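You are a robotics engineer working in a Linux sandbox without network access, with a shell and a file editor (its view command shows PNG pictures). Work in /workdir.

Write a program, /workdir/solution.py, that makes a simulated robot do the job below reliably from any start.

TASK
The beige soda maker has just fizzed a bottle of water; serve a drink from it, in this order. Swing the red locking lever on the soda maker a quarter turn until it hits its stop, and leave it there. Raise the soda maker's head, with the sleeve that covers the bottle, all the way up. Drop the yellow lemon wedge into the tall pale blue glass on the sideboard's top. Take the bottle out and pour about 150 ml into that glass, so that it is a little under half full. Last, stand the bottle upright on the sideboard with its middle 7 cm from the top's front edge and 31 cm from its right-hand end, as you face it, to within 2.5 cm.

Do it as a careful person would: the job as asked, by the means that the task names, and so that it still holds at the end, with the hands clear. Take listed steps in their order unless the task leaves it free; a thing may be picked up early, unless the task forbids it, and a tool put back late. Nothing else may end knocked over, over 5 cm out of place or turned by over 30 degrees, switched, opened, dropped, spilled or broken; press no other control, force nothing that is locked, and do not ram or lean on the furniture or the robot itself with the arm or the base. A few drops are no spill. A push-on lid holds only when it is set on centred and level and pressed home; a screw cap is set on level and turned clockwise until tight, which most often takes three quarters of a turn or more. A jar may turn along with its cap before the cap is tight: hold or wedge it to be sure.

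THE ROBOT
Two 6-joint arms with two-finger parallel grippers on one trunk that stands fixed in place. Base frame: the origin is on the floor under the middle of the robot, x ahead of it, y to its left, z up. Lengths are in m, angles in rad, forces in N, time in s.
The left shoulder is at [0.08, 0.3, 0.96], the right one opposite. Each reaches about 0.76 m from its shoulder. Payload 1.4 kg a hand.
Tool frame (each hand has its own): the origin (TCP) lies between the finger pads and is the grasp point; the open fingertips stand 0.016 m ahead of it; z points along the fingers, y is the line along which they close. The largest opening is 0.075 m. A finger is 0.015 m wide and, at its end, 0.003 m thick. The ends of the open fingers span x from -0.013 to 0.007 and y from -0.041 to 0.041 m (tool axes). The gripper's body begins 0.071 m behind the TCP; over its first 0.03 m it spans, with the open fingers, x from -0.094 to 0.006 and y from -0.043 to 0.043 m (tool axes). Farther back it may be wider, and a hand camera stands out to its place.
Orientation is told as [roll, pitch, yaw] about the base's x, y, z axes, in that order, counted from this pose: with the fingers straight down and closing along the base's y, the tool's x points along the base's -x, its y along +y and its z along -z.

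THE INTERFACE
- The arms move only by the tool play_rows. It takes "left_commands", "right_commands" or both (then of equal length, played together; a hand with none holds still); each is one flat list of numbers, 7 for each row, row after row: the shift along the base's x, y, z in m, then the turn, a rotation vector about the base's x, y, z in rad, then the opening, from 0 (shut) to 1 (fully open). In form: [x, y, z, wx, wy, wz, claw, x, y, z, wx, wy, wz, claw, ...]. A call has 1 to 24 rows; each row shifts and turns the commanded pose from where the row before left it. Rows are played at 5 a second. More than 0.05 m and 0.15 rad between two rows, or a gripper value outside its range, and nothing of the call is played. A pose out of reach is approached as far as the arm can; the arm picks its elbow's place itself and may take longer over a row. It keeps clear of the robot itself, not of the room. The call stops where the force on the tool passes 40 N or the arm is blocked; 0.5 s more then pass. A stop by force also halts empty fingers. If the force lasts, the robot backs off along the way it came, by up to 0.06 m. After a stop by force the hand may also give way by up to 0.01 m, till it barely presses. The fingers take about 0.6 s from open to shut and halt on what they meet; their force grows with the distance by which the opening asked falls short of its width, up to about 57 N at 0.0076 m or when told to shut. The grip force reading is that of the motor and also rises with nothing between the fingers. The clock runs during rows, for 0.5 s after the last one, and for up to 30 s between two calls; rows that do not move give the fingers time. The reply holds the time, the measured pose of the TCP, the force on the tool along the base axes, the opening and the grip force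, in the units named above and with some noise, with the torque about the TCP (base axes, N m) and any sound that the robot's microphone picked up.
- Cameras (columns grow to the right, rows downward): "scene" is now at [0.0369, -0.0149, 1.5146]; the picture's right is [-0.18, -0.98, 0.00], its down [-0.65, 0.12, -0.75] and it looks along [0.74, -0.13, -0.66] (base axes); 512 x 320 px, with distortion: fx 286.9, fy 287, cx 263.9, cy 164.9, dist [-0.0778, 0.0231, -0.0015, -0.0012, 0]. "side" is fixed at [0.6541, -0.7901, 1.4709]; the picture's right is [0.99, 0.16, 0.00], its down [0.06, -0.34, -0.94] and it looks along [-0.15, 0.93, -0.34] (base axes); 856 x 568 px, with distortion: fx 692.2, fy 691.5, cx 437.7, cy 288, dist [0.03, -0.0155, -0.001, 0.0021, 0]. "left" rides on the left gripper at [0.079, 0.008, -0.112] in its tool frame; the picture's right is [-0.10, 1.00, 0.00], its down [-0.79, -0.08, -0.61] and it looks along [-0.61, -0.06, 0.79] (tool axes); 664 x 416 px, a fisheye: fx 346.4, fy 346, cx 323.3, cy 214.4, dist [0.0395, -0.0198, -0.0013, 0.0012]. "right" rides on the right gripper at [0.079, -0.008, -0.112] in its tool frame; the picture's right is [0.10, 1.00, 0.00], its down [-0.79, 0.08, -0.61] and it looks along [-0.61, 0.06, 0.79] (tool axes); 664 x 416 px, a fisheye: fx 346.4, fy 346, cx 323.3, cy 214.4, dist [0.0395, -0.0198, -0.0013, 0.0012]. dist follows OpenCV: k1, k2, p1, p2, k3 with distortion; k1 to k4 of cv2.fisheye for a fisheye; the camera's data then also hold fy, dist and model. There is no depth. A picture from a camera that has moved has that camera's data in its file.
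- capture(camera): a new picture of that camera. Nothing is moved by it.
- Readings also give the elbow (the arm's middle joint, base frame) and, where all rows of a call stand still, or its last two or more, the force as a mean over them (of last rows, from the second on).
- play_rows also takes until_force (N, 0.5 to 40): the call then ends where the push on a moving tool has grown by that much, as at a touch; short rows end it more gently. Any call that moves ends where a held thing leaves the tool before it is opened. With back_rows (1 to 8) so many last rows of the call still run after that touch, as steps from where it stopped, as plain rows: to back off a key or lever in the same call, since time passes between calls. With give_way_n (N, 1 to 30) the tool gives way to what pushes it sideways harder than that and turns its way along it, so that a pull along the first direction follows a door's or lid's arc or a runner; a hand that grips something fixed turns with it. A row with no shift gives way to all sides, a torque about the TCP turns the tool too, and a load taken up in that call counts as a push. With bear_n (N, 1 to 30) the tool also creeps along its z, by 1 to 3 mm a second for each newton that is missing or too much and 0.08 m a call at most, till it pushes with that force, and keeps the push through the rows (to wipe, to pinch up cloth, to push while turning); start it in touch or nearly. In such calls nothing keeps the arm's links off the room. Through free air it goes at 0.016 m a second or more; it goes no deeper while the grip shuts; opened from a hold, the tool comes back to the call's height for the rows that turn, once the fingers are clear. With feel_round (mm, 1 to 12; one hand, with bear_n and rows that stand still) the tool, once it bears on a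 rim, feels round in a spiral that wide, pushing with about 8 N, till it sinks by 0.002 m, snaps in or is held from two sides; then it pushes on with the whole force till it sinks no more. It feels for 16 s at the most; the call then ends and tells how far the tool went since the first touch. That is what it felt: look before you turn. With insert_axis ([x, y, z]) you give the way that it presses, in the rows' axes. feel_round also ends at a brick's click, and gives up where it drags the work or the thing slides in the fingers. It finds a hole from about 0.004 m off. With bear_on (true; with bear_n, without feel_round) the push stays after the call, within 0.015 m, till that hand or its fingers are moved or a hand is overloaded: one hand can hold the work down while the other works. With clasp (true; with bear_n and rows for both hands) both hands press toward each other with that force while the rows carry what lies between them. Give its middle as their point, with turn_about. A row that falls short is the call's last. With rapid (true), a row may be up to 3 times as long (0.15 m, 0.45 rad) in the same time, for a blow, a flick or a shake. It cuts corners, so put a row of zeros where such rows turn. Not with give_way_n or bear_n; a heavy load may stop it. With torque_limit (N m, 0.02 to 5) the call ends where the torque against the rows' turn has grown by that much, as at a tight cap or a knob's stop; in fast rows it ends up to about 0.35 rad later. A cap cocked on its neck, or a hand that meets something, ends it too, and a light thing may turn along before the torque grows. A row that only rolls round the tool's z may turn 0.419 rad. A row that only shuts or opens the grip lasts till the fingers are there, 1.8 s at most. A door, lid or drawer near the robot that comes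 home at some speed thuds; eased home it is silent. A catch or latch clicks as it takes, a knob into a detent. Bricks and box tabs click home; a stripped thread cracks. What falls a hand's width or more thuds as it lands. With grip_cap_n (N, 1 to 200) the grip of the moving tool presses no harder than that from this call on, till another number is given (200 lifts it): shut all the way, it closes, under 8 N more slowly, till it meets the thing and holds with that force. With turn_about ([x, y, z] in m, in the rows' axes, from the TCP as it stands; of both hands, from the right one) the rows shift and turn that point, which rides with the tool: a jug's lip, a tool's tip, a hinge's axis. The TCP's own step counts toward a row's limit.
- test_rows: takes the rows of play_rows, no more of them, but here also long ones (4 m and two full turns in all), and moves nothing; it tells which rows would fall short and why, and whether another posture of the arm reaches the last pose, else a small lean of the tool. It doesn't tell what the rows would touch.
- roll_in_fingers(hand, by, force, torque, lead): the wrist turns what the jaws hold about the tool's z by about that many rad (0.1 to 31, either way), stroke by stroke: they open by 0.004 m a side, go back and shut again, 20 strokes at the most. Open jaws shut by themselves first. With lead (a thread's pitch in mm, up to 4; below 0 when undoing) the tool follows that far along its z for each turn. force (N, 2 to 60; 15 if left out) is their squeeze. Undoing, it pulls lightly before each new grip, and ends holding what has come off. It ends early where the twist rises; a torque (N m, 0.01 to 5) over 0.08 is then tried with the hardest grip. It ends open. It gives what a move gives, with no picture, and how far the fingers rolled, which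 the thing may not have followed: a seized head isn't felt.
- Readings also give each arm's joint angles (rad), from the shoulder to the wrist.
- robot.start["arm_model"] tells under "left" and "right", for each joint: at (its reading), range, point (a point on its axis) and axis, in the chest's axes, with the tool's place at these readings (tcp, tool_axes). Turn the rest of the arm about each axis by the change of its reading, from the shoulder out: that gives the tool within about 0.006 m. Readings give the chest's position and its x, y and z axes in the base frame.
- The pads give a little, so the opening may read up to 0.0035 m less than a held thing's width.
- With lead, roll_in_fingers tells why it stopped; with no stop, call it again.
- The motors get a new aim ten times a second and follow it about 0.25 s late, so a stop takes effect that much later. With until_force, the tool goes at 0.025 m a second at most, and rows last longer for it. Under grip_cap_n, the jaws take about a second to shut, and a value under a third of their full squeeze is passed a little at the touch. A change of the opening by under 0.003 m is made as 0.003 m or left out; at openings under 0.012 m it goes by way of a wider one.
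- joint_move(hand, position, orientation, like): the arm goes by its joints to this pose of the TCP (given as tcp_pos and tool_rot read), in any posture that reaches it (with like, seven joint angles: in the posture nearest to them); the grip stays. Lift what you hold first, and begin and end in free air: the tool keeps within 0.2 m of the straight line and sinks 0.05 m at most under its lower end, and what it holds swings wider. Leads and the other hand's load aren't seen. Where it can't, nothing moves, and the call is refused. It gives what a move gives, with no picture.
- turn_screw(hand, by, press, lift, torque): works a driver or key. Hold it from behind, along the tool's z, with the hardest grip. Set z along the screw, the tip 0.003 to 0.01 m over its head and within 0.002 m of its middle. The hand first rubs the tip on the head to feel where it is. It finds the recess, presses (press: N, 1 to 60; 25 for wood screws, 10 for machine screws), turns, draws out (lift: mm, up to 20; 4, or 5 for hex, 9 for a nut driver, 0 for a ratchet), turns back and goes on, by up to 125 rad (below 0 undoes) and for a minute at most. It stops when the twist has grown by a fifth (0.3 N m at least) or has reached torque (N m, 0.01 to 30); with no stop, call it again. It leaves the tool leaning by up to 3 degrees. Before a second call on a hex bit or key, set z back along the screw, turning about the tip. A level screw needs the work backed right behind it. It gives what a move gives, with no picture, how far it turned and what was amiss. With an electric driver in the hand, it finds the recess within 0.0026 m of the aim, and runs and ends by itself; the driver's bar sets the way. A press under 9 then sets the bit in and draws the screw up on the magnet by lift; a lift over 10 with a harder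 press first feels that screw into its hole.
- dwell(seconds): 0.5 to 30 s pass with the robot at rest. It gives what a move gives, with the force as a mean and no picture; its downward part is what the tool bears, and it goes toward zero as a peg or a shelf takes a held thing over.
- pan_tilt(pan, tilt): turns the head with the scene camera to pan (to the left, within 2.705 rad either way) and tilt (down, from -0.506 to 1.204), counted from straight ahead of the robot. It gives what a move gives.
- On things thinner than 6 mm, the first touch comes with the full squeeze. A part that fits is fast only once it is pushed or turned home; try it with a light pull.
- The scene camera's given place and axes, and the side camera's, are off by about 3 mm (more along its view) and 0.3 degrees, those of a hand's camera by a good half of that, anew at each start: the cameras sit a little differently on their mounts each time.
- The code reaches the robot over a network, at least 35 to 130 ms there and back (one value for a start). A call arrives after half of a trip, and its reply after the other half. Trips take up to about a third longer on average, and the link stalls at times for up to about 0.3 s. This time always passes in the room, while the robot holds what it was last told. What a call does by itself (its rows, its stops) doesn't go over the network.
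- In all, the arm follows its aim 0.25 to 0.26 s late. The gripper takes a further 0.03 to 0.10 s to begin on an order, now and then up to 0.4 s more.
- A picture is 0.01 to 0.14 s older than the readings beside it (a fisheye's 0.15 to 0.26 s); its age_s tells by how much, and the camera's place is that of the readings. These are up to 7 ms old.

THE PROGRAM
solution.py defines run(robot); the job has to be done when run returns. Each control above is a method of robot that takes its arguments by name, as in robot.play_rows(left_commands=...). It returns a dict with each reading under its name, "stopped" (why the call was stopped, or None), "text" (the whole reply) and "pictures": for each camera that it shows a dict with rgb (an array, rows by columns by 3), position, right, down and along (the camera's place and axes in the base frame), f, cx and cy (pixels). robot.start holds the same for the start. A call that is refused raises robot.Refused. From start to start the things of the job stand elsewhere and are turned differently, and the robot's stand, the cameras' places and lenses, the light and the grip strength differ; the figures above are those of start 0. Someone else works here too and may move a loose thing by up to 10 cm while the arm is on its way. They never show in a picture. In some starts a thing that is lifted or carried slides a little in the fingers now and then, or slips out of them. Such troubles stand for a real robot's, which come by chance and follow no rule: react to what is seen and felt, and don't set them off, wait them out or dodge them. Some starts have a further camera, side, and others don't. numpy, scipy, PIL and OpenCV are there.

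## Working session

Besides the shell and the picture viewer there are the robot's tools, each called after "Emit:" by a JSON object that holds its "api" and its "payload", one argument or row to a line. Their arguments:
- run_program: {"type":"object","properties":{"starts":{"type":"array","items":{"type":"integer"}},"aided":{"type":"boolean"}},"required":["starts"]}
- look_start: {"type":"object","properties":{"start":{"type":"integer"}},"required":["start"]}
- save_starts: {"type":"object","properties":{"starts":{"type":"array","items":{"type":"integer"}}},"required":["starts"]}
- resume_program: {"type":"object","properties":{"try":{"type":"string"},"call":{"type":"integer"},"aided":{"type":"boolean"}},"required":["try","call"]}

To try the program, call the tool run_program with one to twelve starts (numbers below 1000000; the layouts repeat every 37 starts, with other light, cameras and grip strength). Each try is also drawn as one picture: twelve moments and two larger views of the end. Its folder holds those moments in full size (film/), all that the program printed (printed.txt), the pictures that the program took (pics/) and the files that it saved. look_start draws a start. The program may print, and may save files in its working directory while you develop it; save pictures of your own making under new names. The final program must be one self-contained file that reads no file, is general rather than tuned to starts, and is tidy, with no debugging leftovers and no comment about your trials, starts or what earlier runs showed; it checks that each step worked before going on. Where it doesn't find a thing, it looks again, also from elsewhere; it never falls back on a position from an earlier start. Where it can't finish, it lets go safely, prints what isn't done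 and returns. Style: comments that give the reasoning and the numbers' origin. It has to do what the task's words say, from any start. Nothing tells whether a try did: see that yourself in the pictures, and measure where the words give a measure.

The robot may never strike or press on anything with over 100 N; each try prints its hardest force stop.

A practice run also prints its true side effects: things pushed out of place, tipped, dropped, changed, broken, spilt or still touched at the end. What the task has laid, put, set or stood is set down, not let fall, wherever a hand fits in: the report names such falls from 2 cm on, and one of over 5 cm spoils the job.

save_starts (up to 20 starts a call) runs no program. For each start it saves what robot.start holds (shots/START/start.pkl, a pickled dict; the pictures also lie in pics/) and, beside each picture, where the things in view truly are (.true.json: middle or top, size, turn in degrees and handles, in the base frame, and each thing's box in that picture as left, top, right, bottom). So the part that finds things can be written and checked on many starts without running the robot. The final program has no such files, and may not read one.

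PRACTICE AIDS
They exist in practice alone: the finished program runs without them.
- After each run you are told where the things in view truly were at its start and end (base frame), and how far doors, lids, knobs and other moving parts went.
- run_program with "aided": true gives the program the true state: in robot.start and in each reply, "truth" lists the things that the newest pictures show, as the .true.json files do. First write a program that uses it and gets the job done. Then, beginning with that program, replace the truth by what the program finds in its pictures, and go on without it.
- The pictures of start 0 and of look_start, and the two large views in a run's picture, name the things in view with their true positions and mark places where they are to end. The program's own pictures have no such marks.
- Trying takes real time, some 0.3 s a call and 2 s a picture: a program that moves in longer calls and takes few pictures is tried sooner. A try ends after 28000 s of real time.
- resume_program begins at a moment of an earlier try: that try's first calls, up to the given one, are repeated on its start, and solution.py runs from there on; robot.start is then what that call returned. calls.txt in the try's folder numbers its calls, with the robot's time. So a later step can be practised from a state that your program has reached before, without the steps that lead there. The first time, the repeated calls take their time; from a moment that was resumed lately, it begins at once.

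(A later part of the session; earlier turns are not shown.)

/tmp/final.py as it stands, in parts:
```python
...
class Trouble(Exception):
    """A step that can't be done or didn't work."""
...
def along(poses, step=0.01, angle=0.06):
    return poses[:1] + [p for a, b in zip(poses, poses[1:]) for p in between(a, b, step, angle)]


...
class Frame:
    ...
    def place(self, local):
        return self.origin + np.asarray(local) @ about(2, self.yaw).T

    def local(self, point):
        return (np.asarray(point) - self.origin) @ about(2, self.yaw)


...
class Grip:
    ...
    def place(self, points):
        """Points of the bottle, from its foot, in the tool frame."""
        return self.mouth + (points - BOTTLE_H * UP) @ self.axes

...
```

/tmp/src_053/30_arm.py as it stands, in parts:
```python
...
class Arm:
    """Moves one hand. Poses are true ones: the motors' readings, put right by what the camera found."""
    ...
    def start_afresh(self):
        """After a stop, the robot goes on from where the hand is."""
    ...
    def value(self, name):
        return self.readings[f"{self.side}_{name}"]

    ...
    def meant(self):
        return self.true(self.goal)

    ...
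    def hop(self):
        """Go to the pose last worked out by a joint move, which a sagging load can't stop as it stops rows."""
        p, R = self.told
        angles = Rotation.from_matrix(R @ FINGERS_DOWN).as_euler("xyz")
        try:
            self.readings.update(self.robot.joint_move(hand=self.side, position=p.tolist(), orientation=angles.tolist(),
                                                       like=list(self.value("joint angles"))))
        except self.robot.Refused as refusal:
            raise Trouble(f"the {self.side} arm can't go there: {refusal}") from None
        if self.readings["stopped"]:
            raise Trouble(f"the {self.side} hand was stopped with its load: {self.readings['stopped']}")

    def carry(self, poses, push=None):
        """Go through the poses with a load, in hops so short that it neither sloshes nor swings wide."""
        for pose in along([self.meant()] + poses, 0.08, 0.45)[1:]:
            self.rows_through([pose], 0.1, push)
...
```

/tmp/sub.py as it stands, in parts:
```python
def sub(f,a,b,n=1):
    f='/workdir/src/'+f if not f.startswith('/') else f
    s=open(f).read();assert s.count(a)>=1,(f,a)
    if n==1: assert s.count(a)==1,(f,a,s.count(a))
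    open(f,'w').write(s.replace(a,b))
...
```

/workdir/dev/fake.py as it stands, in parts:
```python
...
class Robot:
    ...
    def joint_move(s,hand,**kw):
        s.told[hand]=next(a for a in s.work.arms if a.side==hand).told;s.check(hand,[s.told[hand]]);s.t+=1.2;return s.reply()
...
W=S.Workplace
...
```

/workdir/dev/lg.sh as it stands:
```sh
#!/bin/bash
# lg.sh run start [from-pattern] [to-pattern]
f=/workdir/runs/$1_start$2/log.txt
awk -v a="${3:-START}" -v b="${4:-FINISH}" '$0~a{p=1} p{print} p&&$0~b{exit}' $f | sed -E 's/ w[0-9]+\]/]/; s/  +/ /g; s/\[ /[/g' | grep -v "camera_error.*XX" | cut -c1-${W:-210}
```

```bash
cd /workdir && cat src/80_bottle.py
```

```text
# ---------------------------------------------------------------- the bottle
# Its body is wider than the jaws open, so it is held by the neck, with the fingers pointing a little up.

GRIP_PITCH = deg(8)
MOUTH = np.array([-0.009, 0.0, 0.009])  # its mouth in the tool frame, with the fingers just above its cone
WANTED = 150.0                          # ml
GOAL = [0.07, 0.31, TOP]                # from the top's front edge and from its right-hand end
# While it tilts (degrees): how far its mouth is short of the glass's middle and above the rim, and the hand's turn.
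# Turned round the neck, the lower finger slopes down to the glass, so that no water runs back along it.
# The more it is turned, the more the bottle's weight swivels it in the fingers.
POUR_PATH = np.array([[0, 0.12, 0.13, 0], [30, 0.07, 0.12, 0], [55, 0.03, 0.10, 4], [72, 0.018, 0.07, 12],
                      [79, 0.014, 0.05, 12], [83, 0.013, 0.045, 12]])


class Grip:
    """How the bottle sits in the hand: its mouth shifted by x[:3] in the tool frame, and swivelled by x[3]."""

    def __init__(self, x=np.zeros(4)):
        self.slid, self.mouth = x[0], MOUTH + x[:3]
        self.axes = aim(0, GRIP_PITCH - x[3])  # the tool's, while the bottle is upright

    def place(self, points):
        """Points of the bottle, from its foot, in the tool frame."""
        return self.mouth + (points - BOTTLE_H * UP) @ self.axes

    def balls(self):
        heights, radii = np.array([0.03, 0.06, 0.09, 0.12, 0.15, 0.185, 0.215]), [0.042] * 5 + [0.028, 0.018]
        return np.c_[self.place(heights[:, None] * UP), radii]

    def standing(self, foot, yaw):
        """The hand's pose with the bottle upright on that spot."""
        R = about(2, yaw) @ self.axes
        return foot + BOTTLE_H * UP - R @ self.mouth, R

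    def pouring(self, glass, yaw, hand, tilt):
        """The hand's pose when it has rolled to its left (hand 1) or right."""
        out = heading(yaw + hand * QUARTER)
        short, high, turned = (np.interp(np.degrees(tilt), POUR_PATH[:, 0], POUR_PATH[:, k]) for k in (1, 2, 3))
        R = turn(tilt * np.cross(UP, out)) @ about(2, yaw + hand * deg(turned)) @ self.axes
        return glass - short * out + (RIM + high) * UP - R @ self.mouth, R


def is_on_pads(arm):
    """On the pads, the neck reads 0.0345 m wide. Behind them, where the fingers hold it badly, under 0.031 m."""
    return arm.gap() > 0.0325


def sight_grip(work, arm):
    """See how the bottle sits now. The neck leaves it some 0.017 m to slide, and it may swivel."""
    view, (p, R), last = arm.look(), arm.pose(), work.grip.place(0 * UP)

    def shape(x):
        return {name: p + Grip(x).place(solid) @ R.T for name, solid in {**BOTTLE, **NECK}.items()}

    depths = (-0.006, 0.001) if is_on_pads(arm) else (-0.024, -0.017)
    guesses = np.array(list(itertools.product((-0.002, 0.005, 0.012), [0], depths, deg(np.arange(-12, 37, 8)))))
    fits = [settle(view, shape, guess, guess * [1, 0, 1, 1], np.array([0.005, 0.002, 0.003, 0.07]), (5, 3, 1.8, 1.1))
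            for guess in guesses]
    # From this close, the clear bottle's edges are faint. So nearness to the last grip counts, too.
    fit = max(fits, key=lambda fit: fit.score - np.linalg.norm(Grip(fit.x).place(0 * UP) - last))
    if fit.score > FAIR_FIT / 2:
        work.grip = Grip(fit.x)
        arm.load = work.grip.balls()


def weight(work):
    return 0.0098 * (work.fill + 60) * UP  # the empty bottle weighs about 60 g


def room_with_bottle(work, arm, poses, blocks):
    return clearance(arm.side, poses, np.vstack([hand_balls(arm.side, 0.035), work.grip.balls()]), blocks).min()


def plan_pour(work, arm):
    """The side of the glass that the bottle comes from is the better one, as it is carried less far."""
    plans, start = [], arm.meant()[0] if work.bottle is None else work.bottle + BOTTLE_H * UP
    for off, hand in itertools.product(deg(np.arange(-50, 51, 10)), (1, -1)):
        yaw = bearing(arm.side, work.glass) + off
        poses = [work.grip.pouring(work.glass, yaw, hand, tilt) for tilt in deg([0, 15, 30, 45, 60, 75, 92])]
        cost = 0.3 * abs(off) + 0.4 * np.linalg.norm(poses[0][0] - start)
        plans.append(Plan(arm, 0.035, poses, cost, yaw=yaw, hand=hand))
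    blocks, glass = work.blocks("bottle", "glass", "top"), [post(work.glass, GLASS_R, TOP, RIM)]
    return work.choose(plans, lambda plan: min(room_with_bottle(work, arm, plan.poses, blocks) - 0.01,
                                               room_with_bottle(work, arm, plan.poses[:4], glass)),
                       wanted=0.012, least_spare=0.015)


def plan_stand(work, arm, foot):
    plans = [Plan(arm, FULL_GAP, [work.grip.standing(foot + up * UP, yaw) for up in (0, 0.04)], 0.3 * abs(off),
                  foot=foot, yaw=yaw)
             for off in deg(np.arange(-50, 51, 10)) for yaw in [bearing(arm.side, foot) + off]]
    blocks = work.blocks("bottle", "top")
    return work.choose(plans, lambda plan: min(
        room_with_bottle(work, arm, plan.poses, blocks),
        plan.gaps(blocks, [backed(plan.poses[0], by) for by in (0, 0.05, 0.1)]).min()), wanted=0.01, least_spare=0.012)


def plan_take(work):
    """Under the nozzle it has 0.007 m to rise, so it slides off the maker's base first, and not to the top's very edge.

    A hand that can also pour comes first."""
    foot, plans = work.bottle, []
    ends = [foot + 0.035 * UP] if foot[2] == TOP else [
        work.maker.place(-0.125 * heading(out) + (BASE_TOP + 0.012) * UP) for out in deg(np.arange(-45, 76, 15))]
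    for arm in work.arms:
        then = plan_stand(work, arm, work.top.place(GOAL)) if is_poured(work) else plan_pour(work, arm)
        for off, end in itertools.product(deg(np.arange(-50, 51, 10)), ends):
            yaw = bearing(arm.side, foot) + off
            free = foot + 0.01 * UP if foot[2] == TOP else foot - 0.033 * heading(yaw)
            cost = 0.3 * abs(off) + 0.05 * (1 + level(end - free) @ heading(yaw))
            cost += (then.cost if then else 2.5) + 4 * max(0.07 - work.top.local(end)[0], 0)
            plans.append(Plan(arm, FULL_GAP, [work.grip.standing(spot, yaw) for spot in (foot, free, end)], cost))
    blocks, above = work.blocks("bottle", "base", "top", "head"), work.maker.head_blocks()

    def room(plan):
        way_in, way_out = [backed(plan.poses[0], by) for by in (0, 0.03, 0.06, 0.1)], along(plan.poses, 0.02)
        return min(plan.gaps(blocks + above, way_in).min(), room_with_bottle(work, plan.arm, way_out, blocks),
                   gaps_to(above, way_out, hand_balls(plan.arm.side, 0.035)).min())

    return work.choose(plans, room, wanted=0.008, least_spare=0.012)


def take_bottle(work):
    if work.fill is None:
        work.fill = work.look_for("the water in the bottle", lambda view: bottle_holds(view, work.bottle))
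    work.grip = Grip()
    plan = plan_take(work)
    if not plan:
        raise Trouble("no hand gets at the bottle")
    arm, heavy = plan.arm, weight(work)
    work.approach(plan)
    arm.set_gap(0, grip_cap_n=200)
    if not -0.004 < arm.gap() - 2 * NECK_R < 0.008:  # a little low, the fingers meet the cone
        raise Trouble("the fingers missed the bottle's neck")
    # The soft arm is told to bear the weight, and somewhat more against its own friction.
    arm.holds, arm.load, arm.push_at = "bottle", work.grip.balls(), work.grip.place(0.08 * UP)
    arm.goal, work.bottle = arm.read(), None
    offset, rows = arm.meant()[0] - plan.poses[0][0], []
    for (p, R), speed, share in zip(plan.poses, (0.03, 0.04, 0.06), (0.89, 1.07, 1.22)):
        rows += arm.rows_through([(p + offset, R)], speed, share * heavy)
    arm.play(rows)


def tilt_to(work, plan, tilt, push=None):
    plan.arm.carry([work.grip.pouring(work.glass, plan.yaw, plan.hand, tilt)], push)


def watch_glass(work, arm):
    """The ml in the glass, or None if no water shows. The same picture keeps the bottle's mouth over the glass.

    Edges seen through the glass stay where they were in the first picture. With these taken off, they score
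    under 0.05, and water over 0.07."""
    view = arm.look()
    fit = slight_error(view, moved(GLASS, work.glass))
    if fit.score < FAIR_FIT:
        raise Trouble("the glass went out of sight")
    arm.learn(view, fit.x)
    ml, scores = water_lines(view, work.glass)
    if work.lines_before is None:
        work.lines_before = np.maximum(maximum_filter(scores, 15) - 0.02, 0)
    scores = scores - work.lines_before
    return ml[scores.argmax()] if scores.max() > 0.06 else None


def let_run(work, plan, tilt, onset, most):
    """Tilt on until the water in the glass, with what is still to come, makes the amount. Returns the last tilt.

    By the bottle's shape, a degree lets out some 33 ml, over about 2.5 s. The tilt is known only to a degree
    or so, so it grows slowly, and what is seen in the glass tells when to stop."""
    then, before, rate, waited = 0.0, None, 15.0, 0
    for _ in range(25):
        tilt_to(work, plan, tilt)
        seen, now = watch_glass(work, plan.arm), plan.arm.readings["time_s"]
        work.poured = seen or work.poured
        ml = seen or before and before + rate * (now - then)  # where ripples hide it, the water still rises
        if ml:
            rate = np.clip((ml - before) / (now - then), 0, 30) if before else rate
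            if ml + 12 + 0.5 * rate > WANTED:  # some 12 ml follow while the bottle tilts back
                break
            if ml + 2.5 * rate < WANTED and seen:
                tilt += deg(0.6)
        elif tilt < most:
            tilt = min(tilt + deg(1.5 if tilt < onset else 0.7), most)
        elif (waited := waited + 1) > 2:
            break
        then, before = now, ml
    return tilt


def pour(work, plan):
    arm, full = plan.arm, work.fill + work.poured
    onset, most = tilt_that_leaves(work.fill) + deg(0.5), tilt_that_leaves(full - WANTED) + deg(2)
    steps = [tilt for tilt in deg([30, 55]) if tilt < onset - deg(20)]
    try:
        for tilt in steps + [onset - deg(14)]:
            tilt_to(work, plan, tilt)
        work.fix_by_glass(arm, FAR_OFF)
        sight_grip(work, arm)
        if needs_new_grip(work, arm, 0.009):
            raise Trouble("the bottle slid in the fingers")
        tilt_to(work, plan, onset - deg(7))
        arm.trim(0.005, 2)
        tilt, work.lines_before = onset - deg(2), None
        # Each round ends with a surer look, at still water. If none shows, the bottle tilts less than the hand.
        for further in deg([0, 2, 4, 6]):
            known, tilt = work.poured, let_run(work, plan, tilt, onset, most + further)
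            tilt_to(work, plan, tilt - deg(8))
            arm.robot.dwell(seconds=0.7)
            work.poured = watch_glass(work, arm) or known
            if work.poured > WANTED - 15:
                break
            tilt -= deg(0.3)
    finally:
        work.fill = full - work.poured
        if not arm.has_lost_it():
            for tilt in steps[::-1] + [0]:
                tilt_to(work, plan, tilt, 1.25 * weight(work))
    if not work.poured:
        raise Hopeless("no water shows in the glass")
    if not is_poured(work):
        raise Trouble("too little water shows in the glass")


def stand_bottle(work, plan):
    arm, work.plan = plan.arm, plan
    work.travel(arm, plan.poses[1])
    work.fix(arm, FAR_OFF)
    sight_grip(work, arm)
    p, R = work.grip.standing(plan.foot, plan.yaw)
    arm.carry([(p + 0.018 * UP, R)])
    arm.trim(0.006, 2)
    work.fix(arm)
    # With the push taken off, the bottle's own weight sets it down. With nothing under it, it sinks by 0.02 m.
    down, bearing_it = (p - 0.002 * UP, R), arm.push
    arm.play([row for push in (bearing_it, 1.5 * UP, -0.5 * UP) for row in arm.rows_through([down], 0.04, push)]
             + [STILL])
    if arm.miss()[0][2] > 0.011:
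        arm.carry([plan.poses[1]], bearing_it)
        raise Trouble("the bottle doesn't meet the top")
    p, R = arm.pose()
    work.bottle = (p + R @ work.grip.place(0 * UP)) * [1, 1, 0] + TOP * UP
    arm.let_go(FULL_GAP)
    arm.follow([(p - 0.1 * level(R[:, 2]) + 0.02 * UP, R)], 0.1, push=0 * UP)
    work.park(arm)
    work.locate_bottle()


def plan_stand_aside(work, arm, for_other=True):
    """A place to stand the bottle for the while, apart from where it is to end, and in reach of the other hand."""
    spots = [work.top.place([a, b, TOP]) for a in (0.06, 0.09, 0.12) for b in np.arange(0.08, 0.7, 0.03)]
    blocks, hands, pairs = work.blocks("top"), [arm, work.other(arm) if for_other else arm], []
    for foot in spots:
        if np.linalg.norm(foot - work.top.place(GOAL)) > 0.055 and distance_to(blocks, foot + 0.01 * UP) > 0.06:
            pairs.append([plan_stand(work, hand, foot) for hand in hands])
    return min(filter(all, pairs), key=lambda pair: pair[0].cost + pair[1].cost, default=[None])[0]


def is_poured(work):
    return work.poured > WANTED - 25


def needs_new_grip(work, arm, leeway):
    """Held by its lip or behind the pads, it may break out when tilted. If no grip lasts, that is risked."""
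    is_poor = work.grip.slid > leeway or not is_on_pads(arm)
    work.slides += is_poor
    return is_poor and work.slides < 4


def pour_drink(work):
    if not work.holder("bottle"):
        take_bottle(work)
    arm = work.holder("bottle")
    plan = work.plan = plan_pour(work, arm)
    if plan:
        work.travel(arm, plan.poses[0])
        sight_grip(work, arm)
        if not needs_new_grip(work, arm, 0.006):
            return pour(work, plan)
    aside = plan_stand_aside(work, arm, for_other=not plan)
    if not aside:
        raise Trouble("the bottle can't be brought to the glass")
    stand_bottle(work, aside)


def is_in_place(work):
    """Of the 0.025 m allowed, 0.009 m are kept back for the errors in seeing the bottle and the top's corner."""
    return work.bottle is not None and np.linalg.norm(work.bottle - work.top.place(GOAL)) < 0.016


def put_bottle_in_place(work):
    if not work.holder("bottle"):
        take_bottle(work)
    arm = work.holder("bottle")
    plan = plan_stand(work, arm, work.top.place(GOAL)) or plan_stand_aside(work, arm)
    if not plan:
        raise Trouble("the bottle can't be brought to its place")
    stand_bottle(work, plan)
```

```bash
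cd /workdir && cat src/90_run.py && cat dev/fake_patch.py && cat dev/all.sh && cat dev/sub.py && cat build.sh && ls dev
```

```text
# ---------------------------------------------------------------- the job

Step = collections.namedtuple("Step", "name is_done attempt goes vital", defaults=[True])
STEPS = [Step("swing the lever to its stop", lambda work: work.maker.lever == QUARTER or work.maker.lift >= LOOSE,
              swing_lever, 10),
         Step("loosen the maker's head", lambda work: work.maker.lift >= LOOSE, squeeze_head, 7),
         Step("raise the maker's head", lambda work: work.maker.lift == HEAD_TRAVEL, lift_head, 4),
         Step("leave the lever at its stop", lambda work: work.maker.lever == QUARTER, swing_lever, 2, vital=False),
         Step("drop the lemon wedge into the glass", lambda work: work.lemon_served, serve_lemon, 7),
         Step("pour the drink", is_poured, pour_drink, 8),
         Step("stand the bottle in its place", is_in_place, put_bottle_in_place, 5)]


def steps_left(work):
    return [step for step in STEPS if work.maker is None or not step.is_done(work)]


def work_through(work):
    """Always go at the first step that isn't done. Only one that the others don't depend on may be given up."""
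    goes, reason = collections.Counter(), "it didn't work"
    while steps := [step for step in steps_left(work) if step.vital or goes[step] < step.goes]:
        step, work.plan = steps[0], None
        if goes[step] == step.goes:
            raise Trouble(reason)
        goes[step] += 1
        try:
            step.attempt(work)
            work.failed = []
        except Hopeless:
            raise
        except Trouble as trouble:
            reason = str(trouble)
            work.failed += [work.plan] if work.plan else []
            with contextlib.suppress(Trouble):  # the next go, with what is known so far, may still work
                work.back_off()
                work.look_round()
            if work.bottle is not None and not work.bottle_is_inside():
                work.locate_bottle()  # if it stands nowhere, it is no use going on


def clear_hands(work):
    """Set down what a hand still holds, and take both hands away."""
    work.failed = []
    with contextlib.suppress(Trouble):
        if work.holder("wedge"):
            lay_lemon_down(work, work.pick)
        if arm := work.holder("bottle"):
            plan = plan_stand(work, arm, work.top.place(GOAL)) or plan_stand_aside(work, arm, for_other=False)
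            if plan:
                stand_bottle(work, plan)
    with contextlib.suppress(Trouble):
        work.park(*work.arms)


def run(robot):
    work = Workplace(robot)
    try:
        work.survey()
        work_through(work)
    except Trouble as trouble:
        print(f"Given up, because {trouble}.")
    clear_hands(work)
    for step in steps_left(work):
        print(f"Not done: {step.name}.")
S.find_maker=lambda v:(S.Maker(*R.L['maker']),np.zeros(6))
S.find_top=lambda v,m:S.Frame(*R.L['top'])
S.bottle_holds=lambda v,f:400.
S.find_glass=lambda v,s:R.L['glass']
S.find_lemon=lambda v,ok:R.L['lemon'] and S.Frame(*R.L['lemon'])
S.find_near=lambda v,so,foot,w:R.work.maker.place([0.1,0.26,0.86]) if so is S.FILTER else foot
W.locate_maker=lambda w:w.picture()
def fix(w,arm,off=None,solids=None,least=0): R.t+=1;return arm.look()
W.fix=fix
def measure(w,arm,name,expected,off=None): R.t+=1.5;arm.look();return expected,0.01
W.measure=measure
S.touch_down=lambda arm,pose:(arm.follow([pose],0.05,rest=1),pose)[1]
lg=S.Arm.let_go
def let_go(arm,gap):
    p,Rm=arm.pose()
    if arm.holds=='wedge': R.L['lemon']=None if p[2]>0.95 else (*(p+Rm@S.PINCH)[:2],S.azimuth(Rm@(arm.load[-1,:3]-arm.load[0,:3])))
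    lg(arm,gap)
S.Arm.let_go=let_go
S.floor_colours=lambda v,g:np.arange(10.)*(R.L['lemon'] is None)
S.seek=lambda *a,**k:S.Fit(np.zeros(6),np.ones(100))
def water_lines(v,g):
    R.w=getattr(R,'w',0)+18;ml=np.arange(20.,300)
    return ml,0.2*(np.abs(ml-R.w)<1)*(R.w>60)
S.water_lines=water_lines
S.sight_grip=lambda w,a:a.look()
W.read_lever=lambda w:w.picture()
S.under_neck=lambda v,f:f
_rt=S.Arm.rows_through
def rt(arm,poses,*a,**k):
    if arm.holds=='wedge':
        P=np.array([p+Rm@S.PINCH for p,Rm in S.along([arm.meant()]+poses)]);P=P[P[:,2]>0.885]
        if len(P): d=R.work.top.local(P)[:,:2].min(1);R.log.append(f"      EDGE {R.inside(STEPS)} {d[0]*1000:.0f} {d.min()*1000:.0f} {d[-1]*1000:.0f} zmax {P[:,2].max()*1000:.0f}")
    return _rt(arm,poses,*a,**k)
S.Arm.rows_through=rt
cd /workdir; ./build.sh dev/harness.py; cd dev; export OMP_NUM_THREADS=1; (python3 fake.py "range(0,37,2)" -v > /tmp/f0.txt 2>&1 &  python3 fake.py "range(1,37,2)" -v > /tmp/f1.txt 2>&1; wait); grep -hE "^[0-9]+ t|^Not|Error|Trace" /tmp/f0.txt /tmp/f1.txt | sort -n | cut -c1-260 | sed 's/calls.*cpu/cpu/'
def sub(f,a,b,n=1):
    f='/workdir/src/'+f if not f.startswith('/') else f
    s=open(f).read();assert s.count(a)>=1,(f,a)
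    if n==1: assert s.count(a)==1,(f,a,s.count(a))
    open(f,'w').write(s.replace(a,b))
def between(f,a,b,new):
    f='/workdir/src/'+f if not f.startswith('/') else f
    s=open(f).read();i=s.index(a);j=s.index(b,i);open(f,'w').write(s[:i]+new+s[j:])
#!/bin/bash
# build.sh extra.py : the program + development harness ; build.sh : the final program
cd /workdir
cat src/*.py > /tmp/final.py; cp /tmp/final.py dev/lib.py
cat /tmp/final.py "$@" > solution.py
python3 -m py_compile solution.py && echo built
__pycache__
all.sh
calib.py
crop.py
devlib.py
e1.py
e_both.py
exp_common.py
extra.py
extra_resume.py
extra_stat.py
fake.py
fake_patch.py
fill_data.py
fill_test.py
fit.py
fric.py
g_data.py
g_show.py
g_t2.py
g_t3.py
g_t4.py
g_t5.py
g_test.py
gl_data.py
gl_test.py
gl_test2.py
goal.py
harness.py
kin.py
lag.py
layouts.pkl
lev.py
lev2.py
lev3.py
lev4.py
lev5.py
lever_search.py
lg.sh
lib.py
mklay.py
model.py
moves.py
offs.py
ov.py
raw.py
rec.py
refit.py
rw.py
shape.json
shape1.json
show.py
sub.py
t1.py
t2.py
t_dls.py
t_fb.py
t_fill.py
t_filter.py
t_filter2.py
t_filter3.py
t_front.py
t_g0.py
t_gl422.py
t_headlever.py
t_held.py
t_held2.py
t_held3.py
t_inglass.py
t_lean.py
t_lever.py
t_lever2.py
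t_meas.py
t_mount.py
t_mount2.py
t_mount3.py
t_pick.py
t_play.py
t_read.py
t_scene.py
t_short.py
t_sl.py
t_sq.py
t_survey.py
t_top.py
t_top2.py
t_top3.py
t_turn.py
t_w0.py
t_w1.py
t_w2.py
t_wide.py
t_wide2.py
t_wplan.py
t_yel.py
truth.py
wd_data.py
wd_fit.py
wd_fit2.py
wd_opt.py
wd_s.py
wd_show.py
wd_t.py
wd_t2.py
wd_v.py
wd_wall.py
```

```bash
cd /workdir && ls runs | tail -15 && W=200 bash dev/lg.sh 054 535 | tail -70
```

```text
053_start472
053_start477
053_start480
054_start523
054_start524
054_start525
054_start528
054_start532
054_start535
054_start536
054_start538
054_start539
054_start541
054_start543
054_start552
[108 144s] fit_moving score 0.74 n 243 shift [-1 -1 1] turn [0.1 0. -0. ] value 1.5589 +- 0.1059 part 0.97 0.61 | 
[109 144s] find_glass [682 -217 0] true None
[109 144s] locate_glass floor change 0.03
[109 144s] BEGIN pour_drink
[109 144s] plan_pour r c0.21 room 42 spare 48 p [695 -338 1121] az 8 pitch -4 wyaw 15 roll -1 gap 0.035 hand=1
[111 146s] sight_grip mouth [10 2 -6] swivel 12.4 gap 0.0347 tilt 
[111 146s] plan_stand_aside r c0.06 room 88 spare 69 p [512 148 1091] az 45 pitch -4 wyaw 0 roll -0 gap 0.075 
[118 154s] !! ['stopped (right hand): the held thing left the tool; the commanded pose is now the measured one']
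[118 154s] TROUBLE pour_drink the right hand was stopped with its load: stopped (right hand): the held thing left the tool; the commanded pose is now the measured one | 
[119 155s] set_gap 0.040 -> 0.0400 F 0.0 miss [-18 41 -5]
[122 159s] locate_maker [706 -77 1185] 1.9 | 
[123 159s] camera_error score 0.74 n 243 shift [-1 -1 1] turn [0.1 -0. 0. ]
[123 159s] fit_moving score 0.74 n 243 shift [-1 -1 1] turn [0.1 -0. 0. ] value 1.5558 +- 0.1060 part 0.95 0.61 | 
[124 159s] find_glass [681 -216 0] true None
[124 159s] locate_glass floor change 0.17
[125 159s] find_near [512 -128 860] | 
[125 159s] BEGIN pour_drink
[125 159s] plan_take r c0.70 room 108 spare 43 p [504 -127 1080] az -9 pitch 8 wyaw -45 roll -8 gap 0.075 
[127 164s] camera_error score 0.67 n 197 shift [-21 -3 -1] turn [-0.9 -0.1 -4.1]
[127 164s] learn r cap 43 moved [-23 -9 -1] total [3 8 -26] [-5.1 5.3 -1.4] at [429 -167 1021]
[128 166s] TROUBLE pour_drink something holds the right hand back | 
[131 171s] locate_maker [706 -77 1185] 2.0 | 
[132 171s] camera_error score 0.73 n 243 shift [0 0 1] turn [0. -0. -0.]
[132 171s] fit_moving score 0.73 n 243 shift [-1 -1 1] turn [0.1 -0. -0. ] value 1.5519 +- 0.1061 part 0.94 0.59 | 
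[133 171s] find_glass [680 -216 0] true None
[133 171s] locate_glass floor change 0.05
[134 171s] find_near [514 -130 860] | 
[134 171s] BEGIN pour_drink
[134 171s] plan_take r c0.81 room 106 spare 44 p [509 -136 1080] az 51 pitch 8 wyaw 45 roll 8 gap 0.075 
[136 176s] camera_error score 0.80 n 355 shift [1 -3 7] turn [-0. 0.5 2.3]
[136 176s] learn r cap 48 moved [-2 0 6] total [15 2 -20] [0.5 6.2 0.8] at [481 -236 1032]
[137 178s] TROUBLE pour_drink something holds the right hand back | 
[140 184s] locate_maker [706 -77 1185] 1.8 | 
[141 184s] camera_error score 0.74 n 243 shift [0 -1 1] turn [0.1 0. -0. ]
[141 184s] fit_moving score 0.74 n 243 shift [-1 -1 1] turn [0.1 0. -0. ] value 1.5561 +- 0.1061 part 0.95 0.62 | 
[142 184s] find_glass [681 -216 0] true None
[142 184s] locate_glass floor change 0.05
[143 184s] find_near [514 -130 860] | 
[143 184s] BEGIN pour_drink
[143 184s] plan_take r c0.90 room 106 spare 47 p [507 -133 1080] az 21 pitch 8 wyaw -0 roll -0 gap 0.075 
[145 189s] camera_error score 0.74 n 253 shift [10 -2 -5] turn [1. -1.1 -0. ]
[145 189s] learn r cap 53 moved [8 -3 -3] total [23 5 -33] [-1.7 5.7 0.8] at [463 -209 1027]
[146 191s] TROUBLE pour_drink something holds the right hand back | 
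[149 196s] locate_maker [706 -77 1185] 1.9 | 
[150 196s] camera_error score 0.74 n 243 shift [-1 -1 1] turn [0.1 0. -0. ]
[150 196s] fit_moving score 0.74 n 243 shift [-1 -1 1] turn [0.1 0. -0. ] value 1.5575 +- 0.1060 part 0.94 0.61 | 
[151 196s] find_glass [681 -217 0] true None
[151 196s] locate_glass floor change 0.04
[152 196s] find_near [514 -131 860] | 
[152 196s] BEGIN pour_drink
[152 196s] plan_take r c0.92 room 106 spare 38 p [506 -128 1080] az -20 pitch 8 wyaw -57 roll -13 gap 0.075 
[154 201s] camera_error score 0.69 n 218 shift [9 -19 -1] turn [-0.8 -0.5 0.6]
[154 201s] learn r cap 58 moved [8 -17 0] total [27 -2 -22] [-5.3 4.1 1.4] at [466 -165 1024]
[155 203s] TROUBLE pour_drink something holds the right hand back | 
[158 208s] locate_maker [705 -77 1185] 1.8 | 
[159 208s] camera_error score 0.74 n 243 shift [-1 0 1] turn [0.1 -0. -0. ]
[159 208s] fit_moving score 0.74 n 243 shift [-1 0 1] turn [0.1 -0. -0. ] value 1.5592 +- 0.1060 part 0.95 0.61 | 
[160 208s] find_glass [681 -216 0] true None
[160 208s] locate_glass floor change 0.03
[161 208s] find_near [515 -131 860] | 
[161 208s] BEGIN pour_drink
[161 208s] plan_take r c1.04 room 105 spare 29 p [512 -138 1080] az 70 pitch 8 wyaw 69 roll 21 gap 0.075 
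[161 208s] TROUBLE pour_drink the right hand has no clear way | 
[164 212s] locate_maker [706 -77 1185] 1.8 | 
[165 212s] camera_error score 0.74 n 243 shift [-1 -1 1] turn [0.1 0. -0. ]
[165 212s] fit_moving score 0.74 n 243 shift [-1 -1 1] turn [0.1 0. -0. ] value 1.5557 +- 0.1059 part 0.95 0.60 | 
[166 212s] find_glass [681 -216 0] true None
[166 212s] locate_glass floor change 0.03
[167 212s] find_near [515 -131 860] | 
[167 212s] FINISH 
```

```bash
cd /workdir && cp -r src /tmp/src_054 && grep -n "^TOP\|^BASE_TOP\|^RIM\|^BOTTLE_H\|BOTTLE_H,\|RIM =\|BASE_TOP =" src/*.py; cd dev && python3 - <<'E'
from sub import *
sub('30_arm.py','''        try:
            self.readings.update(self.robot.joint_move(hand=self.side, position=p.tolist(), orientation=angles.tolist(),
                                                       like=list(self.value("joint angles"))))
        except self.robot.Refused as refusal:
            raise Trouble(f"the {self.side} arm can't go there: {refusal}") from None
        if self.readings["stopped"]:
            raise Trouble(f"the {self.side} hand was stopped with its load: {self.readings['stopped']}")
''','''        try:
            self.readings.update(self.robot.joint_move(hand=self.side, position=p.tolist(), orientation=angles.tolist(),
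                                                       like=list(self.value("joint angles"))))
            stopped = self.readings["stopped"]
        except self.robot.Refused as refusal:
            stopped = str(refusal)
        if stopped:
            self.start_afresh()
            raise Trouble(f"the {self.side} hand was stopped with its load: {stopped}")
''')
E
cat >> fake_patch.py <<'E'
_go=W.go
def go(w,arm,pose,gap=None):
    if arm.holds=='bottle':
        R.trail=[arm.meant()]
    _go(w,arm,pose,gap)
    if arm.holds=='bottle':
        F=np.array([p+Rm@w.grip.place(0*S.UP) for p,Rm in S.along(R.trail,0.02)]);d=w.top.local(F)[:,:2].min(1)
        R.log.append(f"      CARRY len {np.linalg.norm(np.diff(F,axis=0),axis=1).sum()*1000:.0f} edge {d[0]*1000:.0f} {d.min()*1000:.0f} {d[-1]*1000:.0f} high {(F[0,2]-S.TOP)*1000:.0f} {(F[:,2].max()-S.TOP)*1000:.0f} {(F[-1,2]-S.TOP)*1000:.0f}")
_carry=S.Arm.carry
def carry(arm,poses,push=None):
    if hasattr(R,'trail'): R.trail+=poses
    _carry(arm,poses,push)
S.Arm.carry=carry
W.go=go
E
time bash all.sh; grep -h CARRY /tmp/f0.txt /tmp/f1.txt | head -100
```

```text
src/25_things.py:5:TOP = 0.86  # height of the sideboard's top
src/25_things.py:10:BASE_TOP = 0.874
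src/25_things.py:54:    z, x = np.arange(0.004, BOTTLE_H, 0.001)[:, None], np.arange(-BOTTLE_R, BOTTLE_R, 0.0005)
built
0 t 216 cpu 10 swing:28 swing:48 squee:74 lift_:102 serve:134 pour_:191 put_b:216 
1 t 179 cpu 7 swing:29 squee:55 lift_:82 serve:116 pour_:165 put_b:179 
2 t 199 cpu 8 swing:26 swing:43 squee:65 lift_:87 serve:120 pour_:177 put_b:199 
3 t 202 cpu 8 swing:26 swing:44 squee:65 lift_:88 serve:121 pour_:179 put_b:202 
4 t 187 cpu 6 swing:28 squee:48 lift_:77 serve:109 pour_:164 put_b:187 
5 t 177 cpu 5 swing:27 squee:49 lift_:78 serve:110 pour_:159 put_b:177 
6 t 202 cpu 6 swing:28 squee:50 lift_:78 serve:115 pour_:172 put_b:202 
7 t 182 cpu 8 swing:30 squee:56 lift_:83 serve:116 pour_:166 put_b:182 
8 t 194 cpu 6 swing:28 squee:50 lift_:80 serve:115 pour_:170 put_b:194 
9 t 202 cpu 7 swing:26 swing:42 squee:64 lift_:87 serve:124 pour_:180 put_b:202 
10 t 184 cpu 4 swing:27 squee:51 lift_:79 serve:112 pour_:165 put_b:184 
11 t 251 cpu 45 swing:45 swing:85 squee:107 lift_:136 serve:169 pour_:228 put_b:251 
12 t 184 cpu 7 swing:29 squee:54 lift_:84 serve:118 pour_:167 put_b:184 
13 t 224 cpu 16 swing:38 swing:56 squee:78 lift_:106 serve:142 pour_:201 put_b:224 
14 t 186 cpu 4 swing:26 squee:47 lift_:74 serve:104 pour_:160 put_b:186 
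15 t 198 cpu 5 swing:27 squee:49 lift_:77 serve:109 pour_:168 put_b:198 
16 t 194 cpu 6 swing:28 squee:50 lift_:78 serve:111 pour_:168 put_b:194 
17 t 189 cpu 4 swing:27 squee:47 lift_:74 serve:106 pour_:163 put_b:189 
18 t 188 cpu 8 swing:26 swing:43 squee:65 lift_:87 serve:119 pour_:171 put_b:188 
19 t 214 cpu 7 swing:27 swing:45 squee:72 lift_:100 serve:133 pour_:191 put_b:214 
20 t 183 cpu 4 swing:26 squee:46 lift_:72 serve:103 pour_:158 put_b:183 
21 t 176 cpu 5 swing:27 squee:50 lift_:79 serve:112 pour_:162 put_b:176 
22 t 192 cpu 5 swing:27 squee:52 lift_:81 serve:113 pour_:169 put_b:192 
23 t 192 cpu 5 swing:27 squee:48 lift_:77 serve:108 pour_:166 put_b:192 
24 t 195 cpu 6 swing:28 squee:53 lift_:80 serve:116 pour_:172 put_b:195 
25 t 179 cpu 5 swing:27 squee:47 lift_:74 serve:109 pour_:161 put_b:179 
26 t 232 cpu 7 swing:26 swing:42 squee:64 lift_:86 serve:119 serve:149 pour_:207 put_b:232 
27 t 220 cpu 14 swing:36 swing:55 squee:77 lift_:105 serve:138 pour_:197 put_b:220 
28 t 187 cpu 4 swing:27 squee:48 lift_:76 serve:108 pour_:166 put_b:187 
29 t 173 cpu 4 swing:27 squee:48 lift_:77 serve:109 pour_:158 put_b:173 
30 t 180 cpu 4 swing:27 squee:51 lift_:78 serve:113 pour_:162 put_b:180 
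31 t 192 cpu 4 swing:28 squee:50 lift_:79 serve:110 pour_:169 put_b:192 
32 t 177 cpu 4 swing:27 squee:48 lift_:77 serve:108 pour_:159 put_b:177 
33 t 195 cpu 5 swing:27 squee:49 lift_:79 serve:113 pour_:171 put_b:195 
34 t 178 cpu 5 swing:27 squee:53 lift_:81 serve:113 pour_:162 put_b:178 
35 t 176 cpu 4 swing:27 squee:49 lift_:79 serve:111 pour_:160 put_b:176 
36 t 184 cpu 4 swing:26 squee:47 lift_:70 serve:102 pour_:161 put_b:184 
      CARRY len 449 edge 98 40 50 high 26 70 30
      CARRY len 461 edge 50 22 70 high 30 79 40
      CARRY len 437 edge 86 -23 23 high 26 70 30
      CARRY len 365 edge 23 -30 70 high 30 79 40
      CARRY len 405 edge 98 15 39 high 26 70 30
      CARRY len 408 edge 39 -9 70 high 30 79 40
      CARRY len 413 edge 98 -81 -75 high 26 69 30
      CARRY len 594 edge -75 -82 70 high 30 79 40
      CARRY len 365 edge 208 49 49 high 26 69 30
      CARRY len 489 edge 49 49 70 high 30 76 40
      CARRY len 248 edge 202 38 38 high 26 70 30
      CARRY len 206 edge 38 38 70 high 30 63 40
      CARRY len 25 edge 144 139 139 high 26 30 30
      CARRY len 129 edge 139 70 70 high 30 71 40
      CARRY len 361 edge 85 -23 -23 high 26 69 30
      CARRY len 530 edge -23 -38 70 high 30 79 40
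      CARRY len 457 edge 98 -45 -45 high 26 69 30
      CARRY len 546 edge -45 -45 70 high 30 79 40
      CARRY len 230 edge 86 86 132 high 26 59 30
      CARRY len 144 edge 132 70 70 high 30 75 40
      CARRY len 413 edge 206 41 41 high 26 70 30
      CARRY len 458 edge 41 25 70 high 30 79 40
      CARRY len 402 edge 98 -66 -19 high 26 69 30
      CARRY len 395 edge -19 -59 70 high 30 79 40
      CARRY len 424 edge 145 43 72 high 26 70 30
      CARRY len 399 edge 72 3 70 high 30 79 40
      CARRY len 461 edge 98 41 47 high 26 70 30
      CARRY len 458 edge 47 31 70 high 30 78 40
      CARRY len 452 edge 86 23 91 high 26 70 30
      CARRY len 286 edge 91 41 70 high 30 78 40
      CARRY len 68 edge 98 30 30 high 26 30 30
      CARRY len 166 edge 30 30 70 high 30 64 40
      CARRY len 164 edge 98 98 120 high 26 63 30
      CARRY len 146 edge 120 70 70 high 30 70 40
      CARRY len 49 edge 193 171 171 high 26 30 30
      CARRY len 144 edge 171 70 70 high 30 69 40
      CARRY len 533 edge 85 -116 -33 high 26 70 30
      CARRY len 449 edge -33 -88 70 high 30 128 40
      CARRY len 56 edge 158 102 102 high 26 30 30
      CARRY len 34 edge 102 70 70 high 30 40 40
      CARRY len 468 edge 86 -33 4 high 26 70 30
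      CARRY len 396 edge 4 -40 70 high 30 79 40
      CARRY len 48 edge 98 52 52 high 26 30 30
      CARRY len 141 edge 52 52 70 high 30 75 40
      CARRY len 49 edge 144 139 139 high 26 30 30
      CARRY len 128 edge 139 70 70 high 30 71 40
      CARRY len 431 edge 85 17 98 high 26 70 30
      CARRY len 332 edge 98 3 70 high 30 78 40
      CARRY len 435 edge 121 -29 -29 high 26 70 30
      CARRY len 394 edge -29 -29 70 high 30 77 40
      CARRY len 536 edge 85 -126 -33 high 26 70 30
      CARRY len 415 edge -33 -104 70 high 30 77 40
      CARRY len 488 edge 98 -96 -92 high 26 69 30
      CARRY len 598 edge -92 -96 70 high 30 79 40
      CARRY len 414 edge 98 -45 -45 high 26 69 30
      CARRY len 555 edge -45 -45 70 high 30 78 40
      CARRY len 451 edge 86 7 54 high 26 70 30
      CARRY len 395 edge 54 -11 70 high 30 79 40
      CARRY len 73 edge 205 133 133 high 26 30 30
      CARRY len 71 edge 133 70 70 high 30 40 40
      CARRY len 467 edge 98 -60 -60 high 26 70 30
      CARRY len 552 edge -60 -60 70 high 30 79 40
      CARRY len 150 edge 193 146 146 high 26 63 30
      CARRY len 221 edge 146 70 70 high 30 66 40
      CARRY len 536 edge 136 -61 1 high 26 70 30
      CARRY len 429 edge 1 -18 70 high 30 79 40
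      CARRY len 46 edge 98 67 67 high 26 30 30
      CARRY len 33 edge 67 67 70 high 30 40 40
      CARRY len 519 edge 85 -129 -53 high 26 70 30
      CARRY len 410 edge -53 -110 70 high 30 77 40
      CARRY len 476 edge 211 -21 -21 high 26 69 30
      CARRY len 456 edge -21 -21 70 high 30 78 40
      CARRY len 56 edge 116 91 91 high 26 30 30
      CARRY len 90 edge 91 70 70 high 30 49 40
real	3m5.823s
user	5m4.680s
sys	0m3.684s
```

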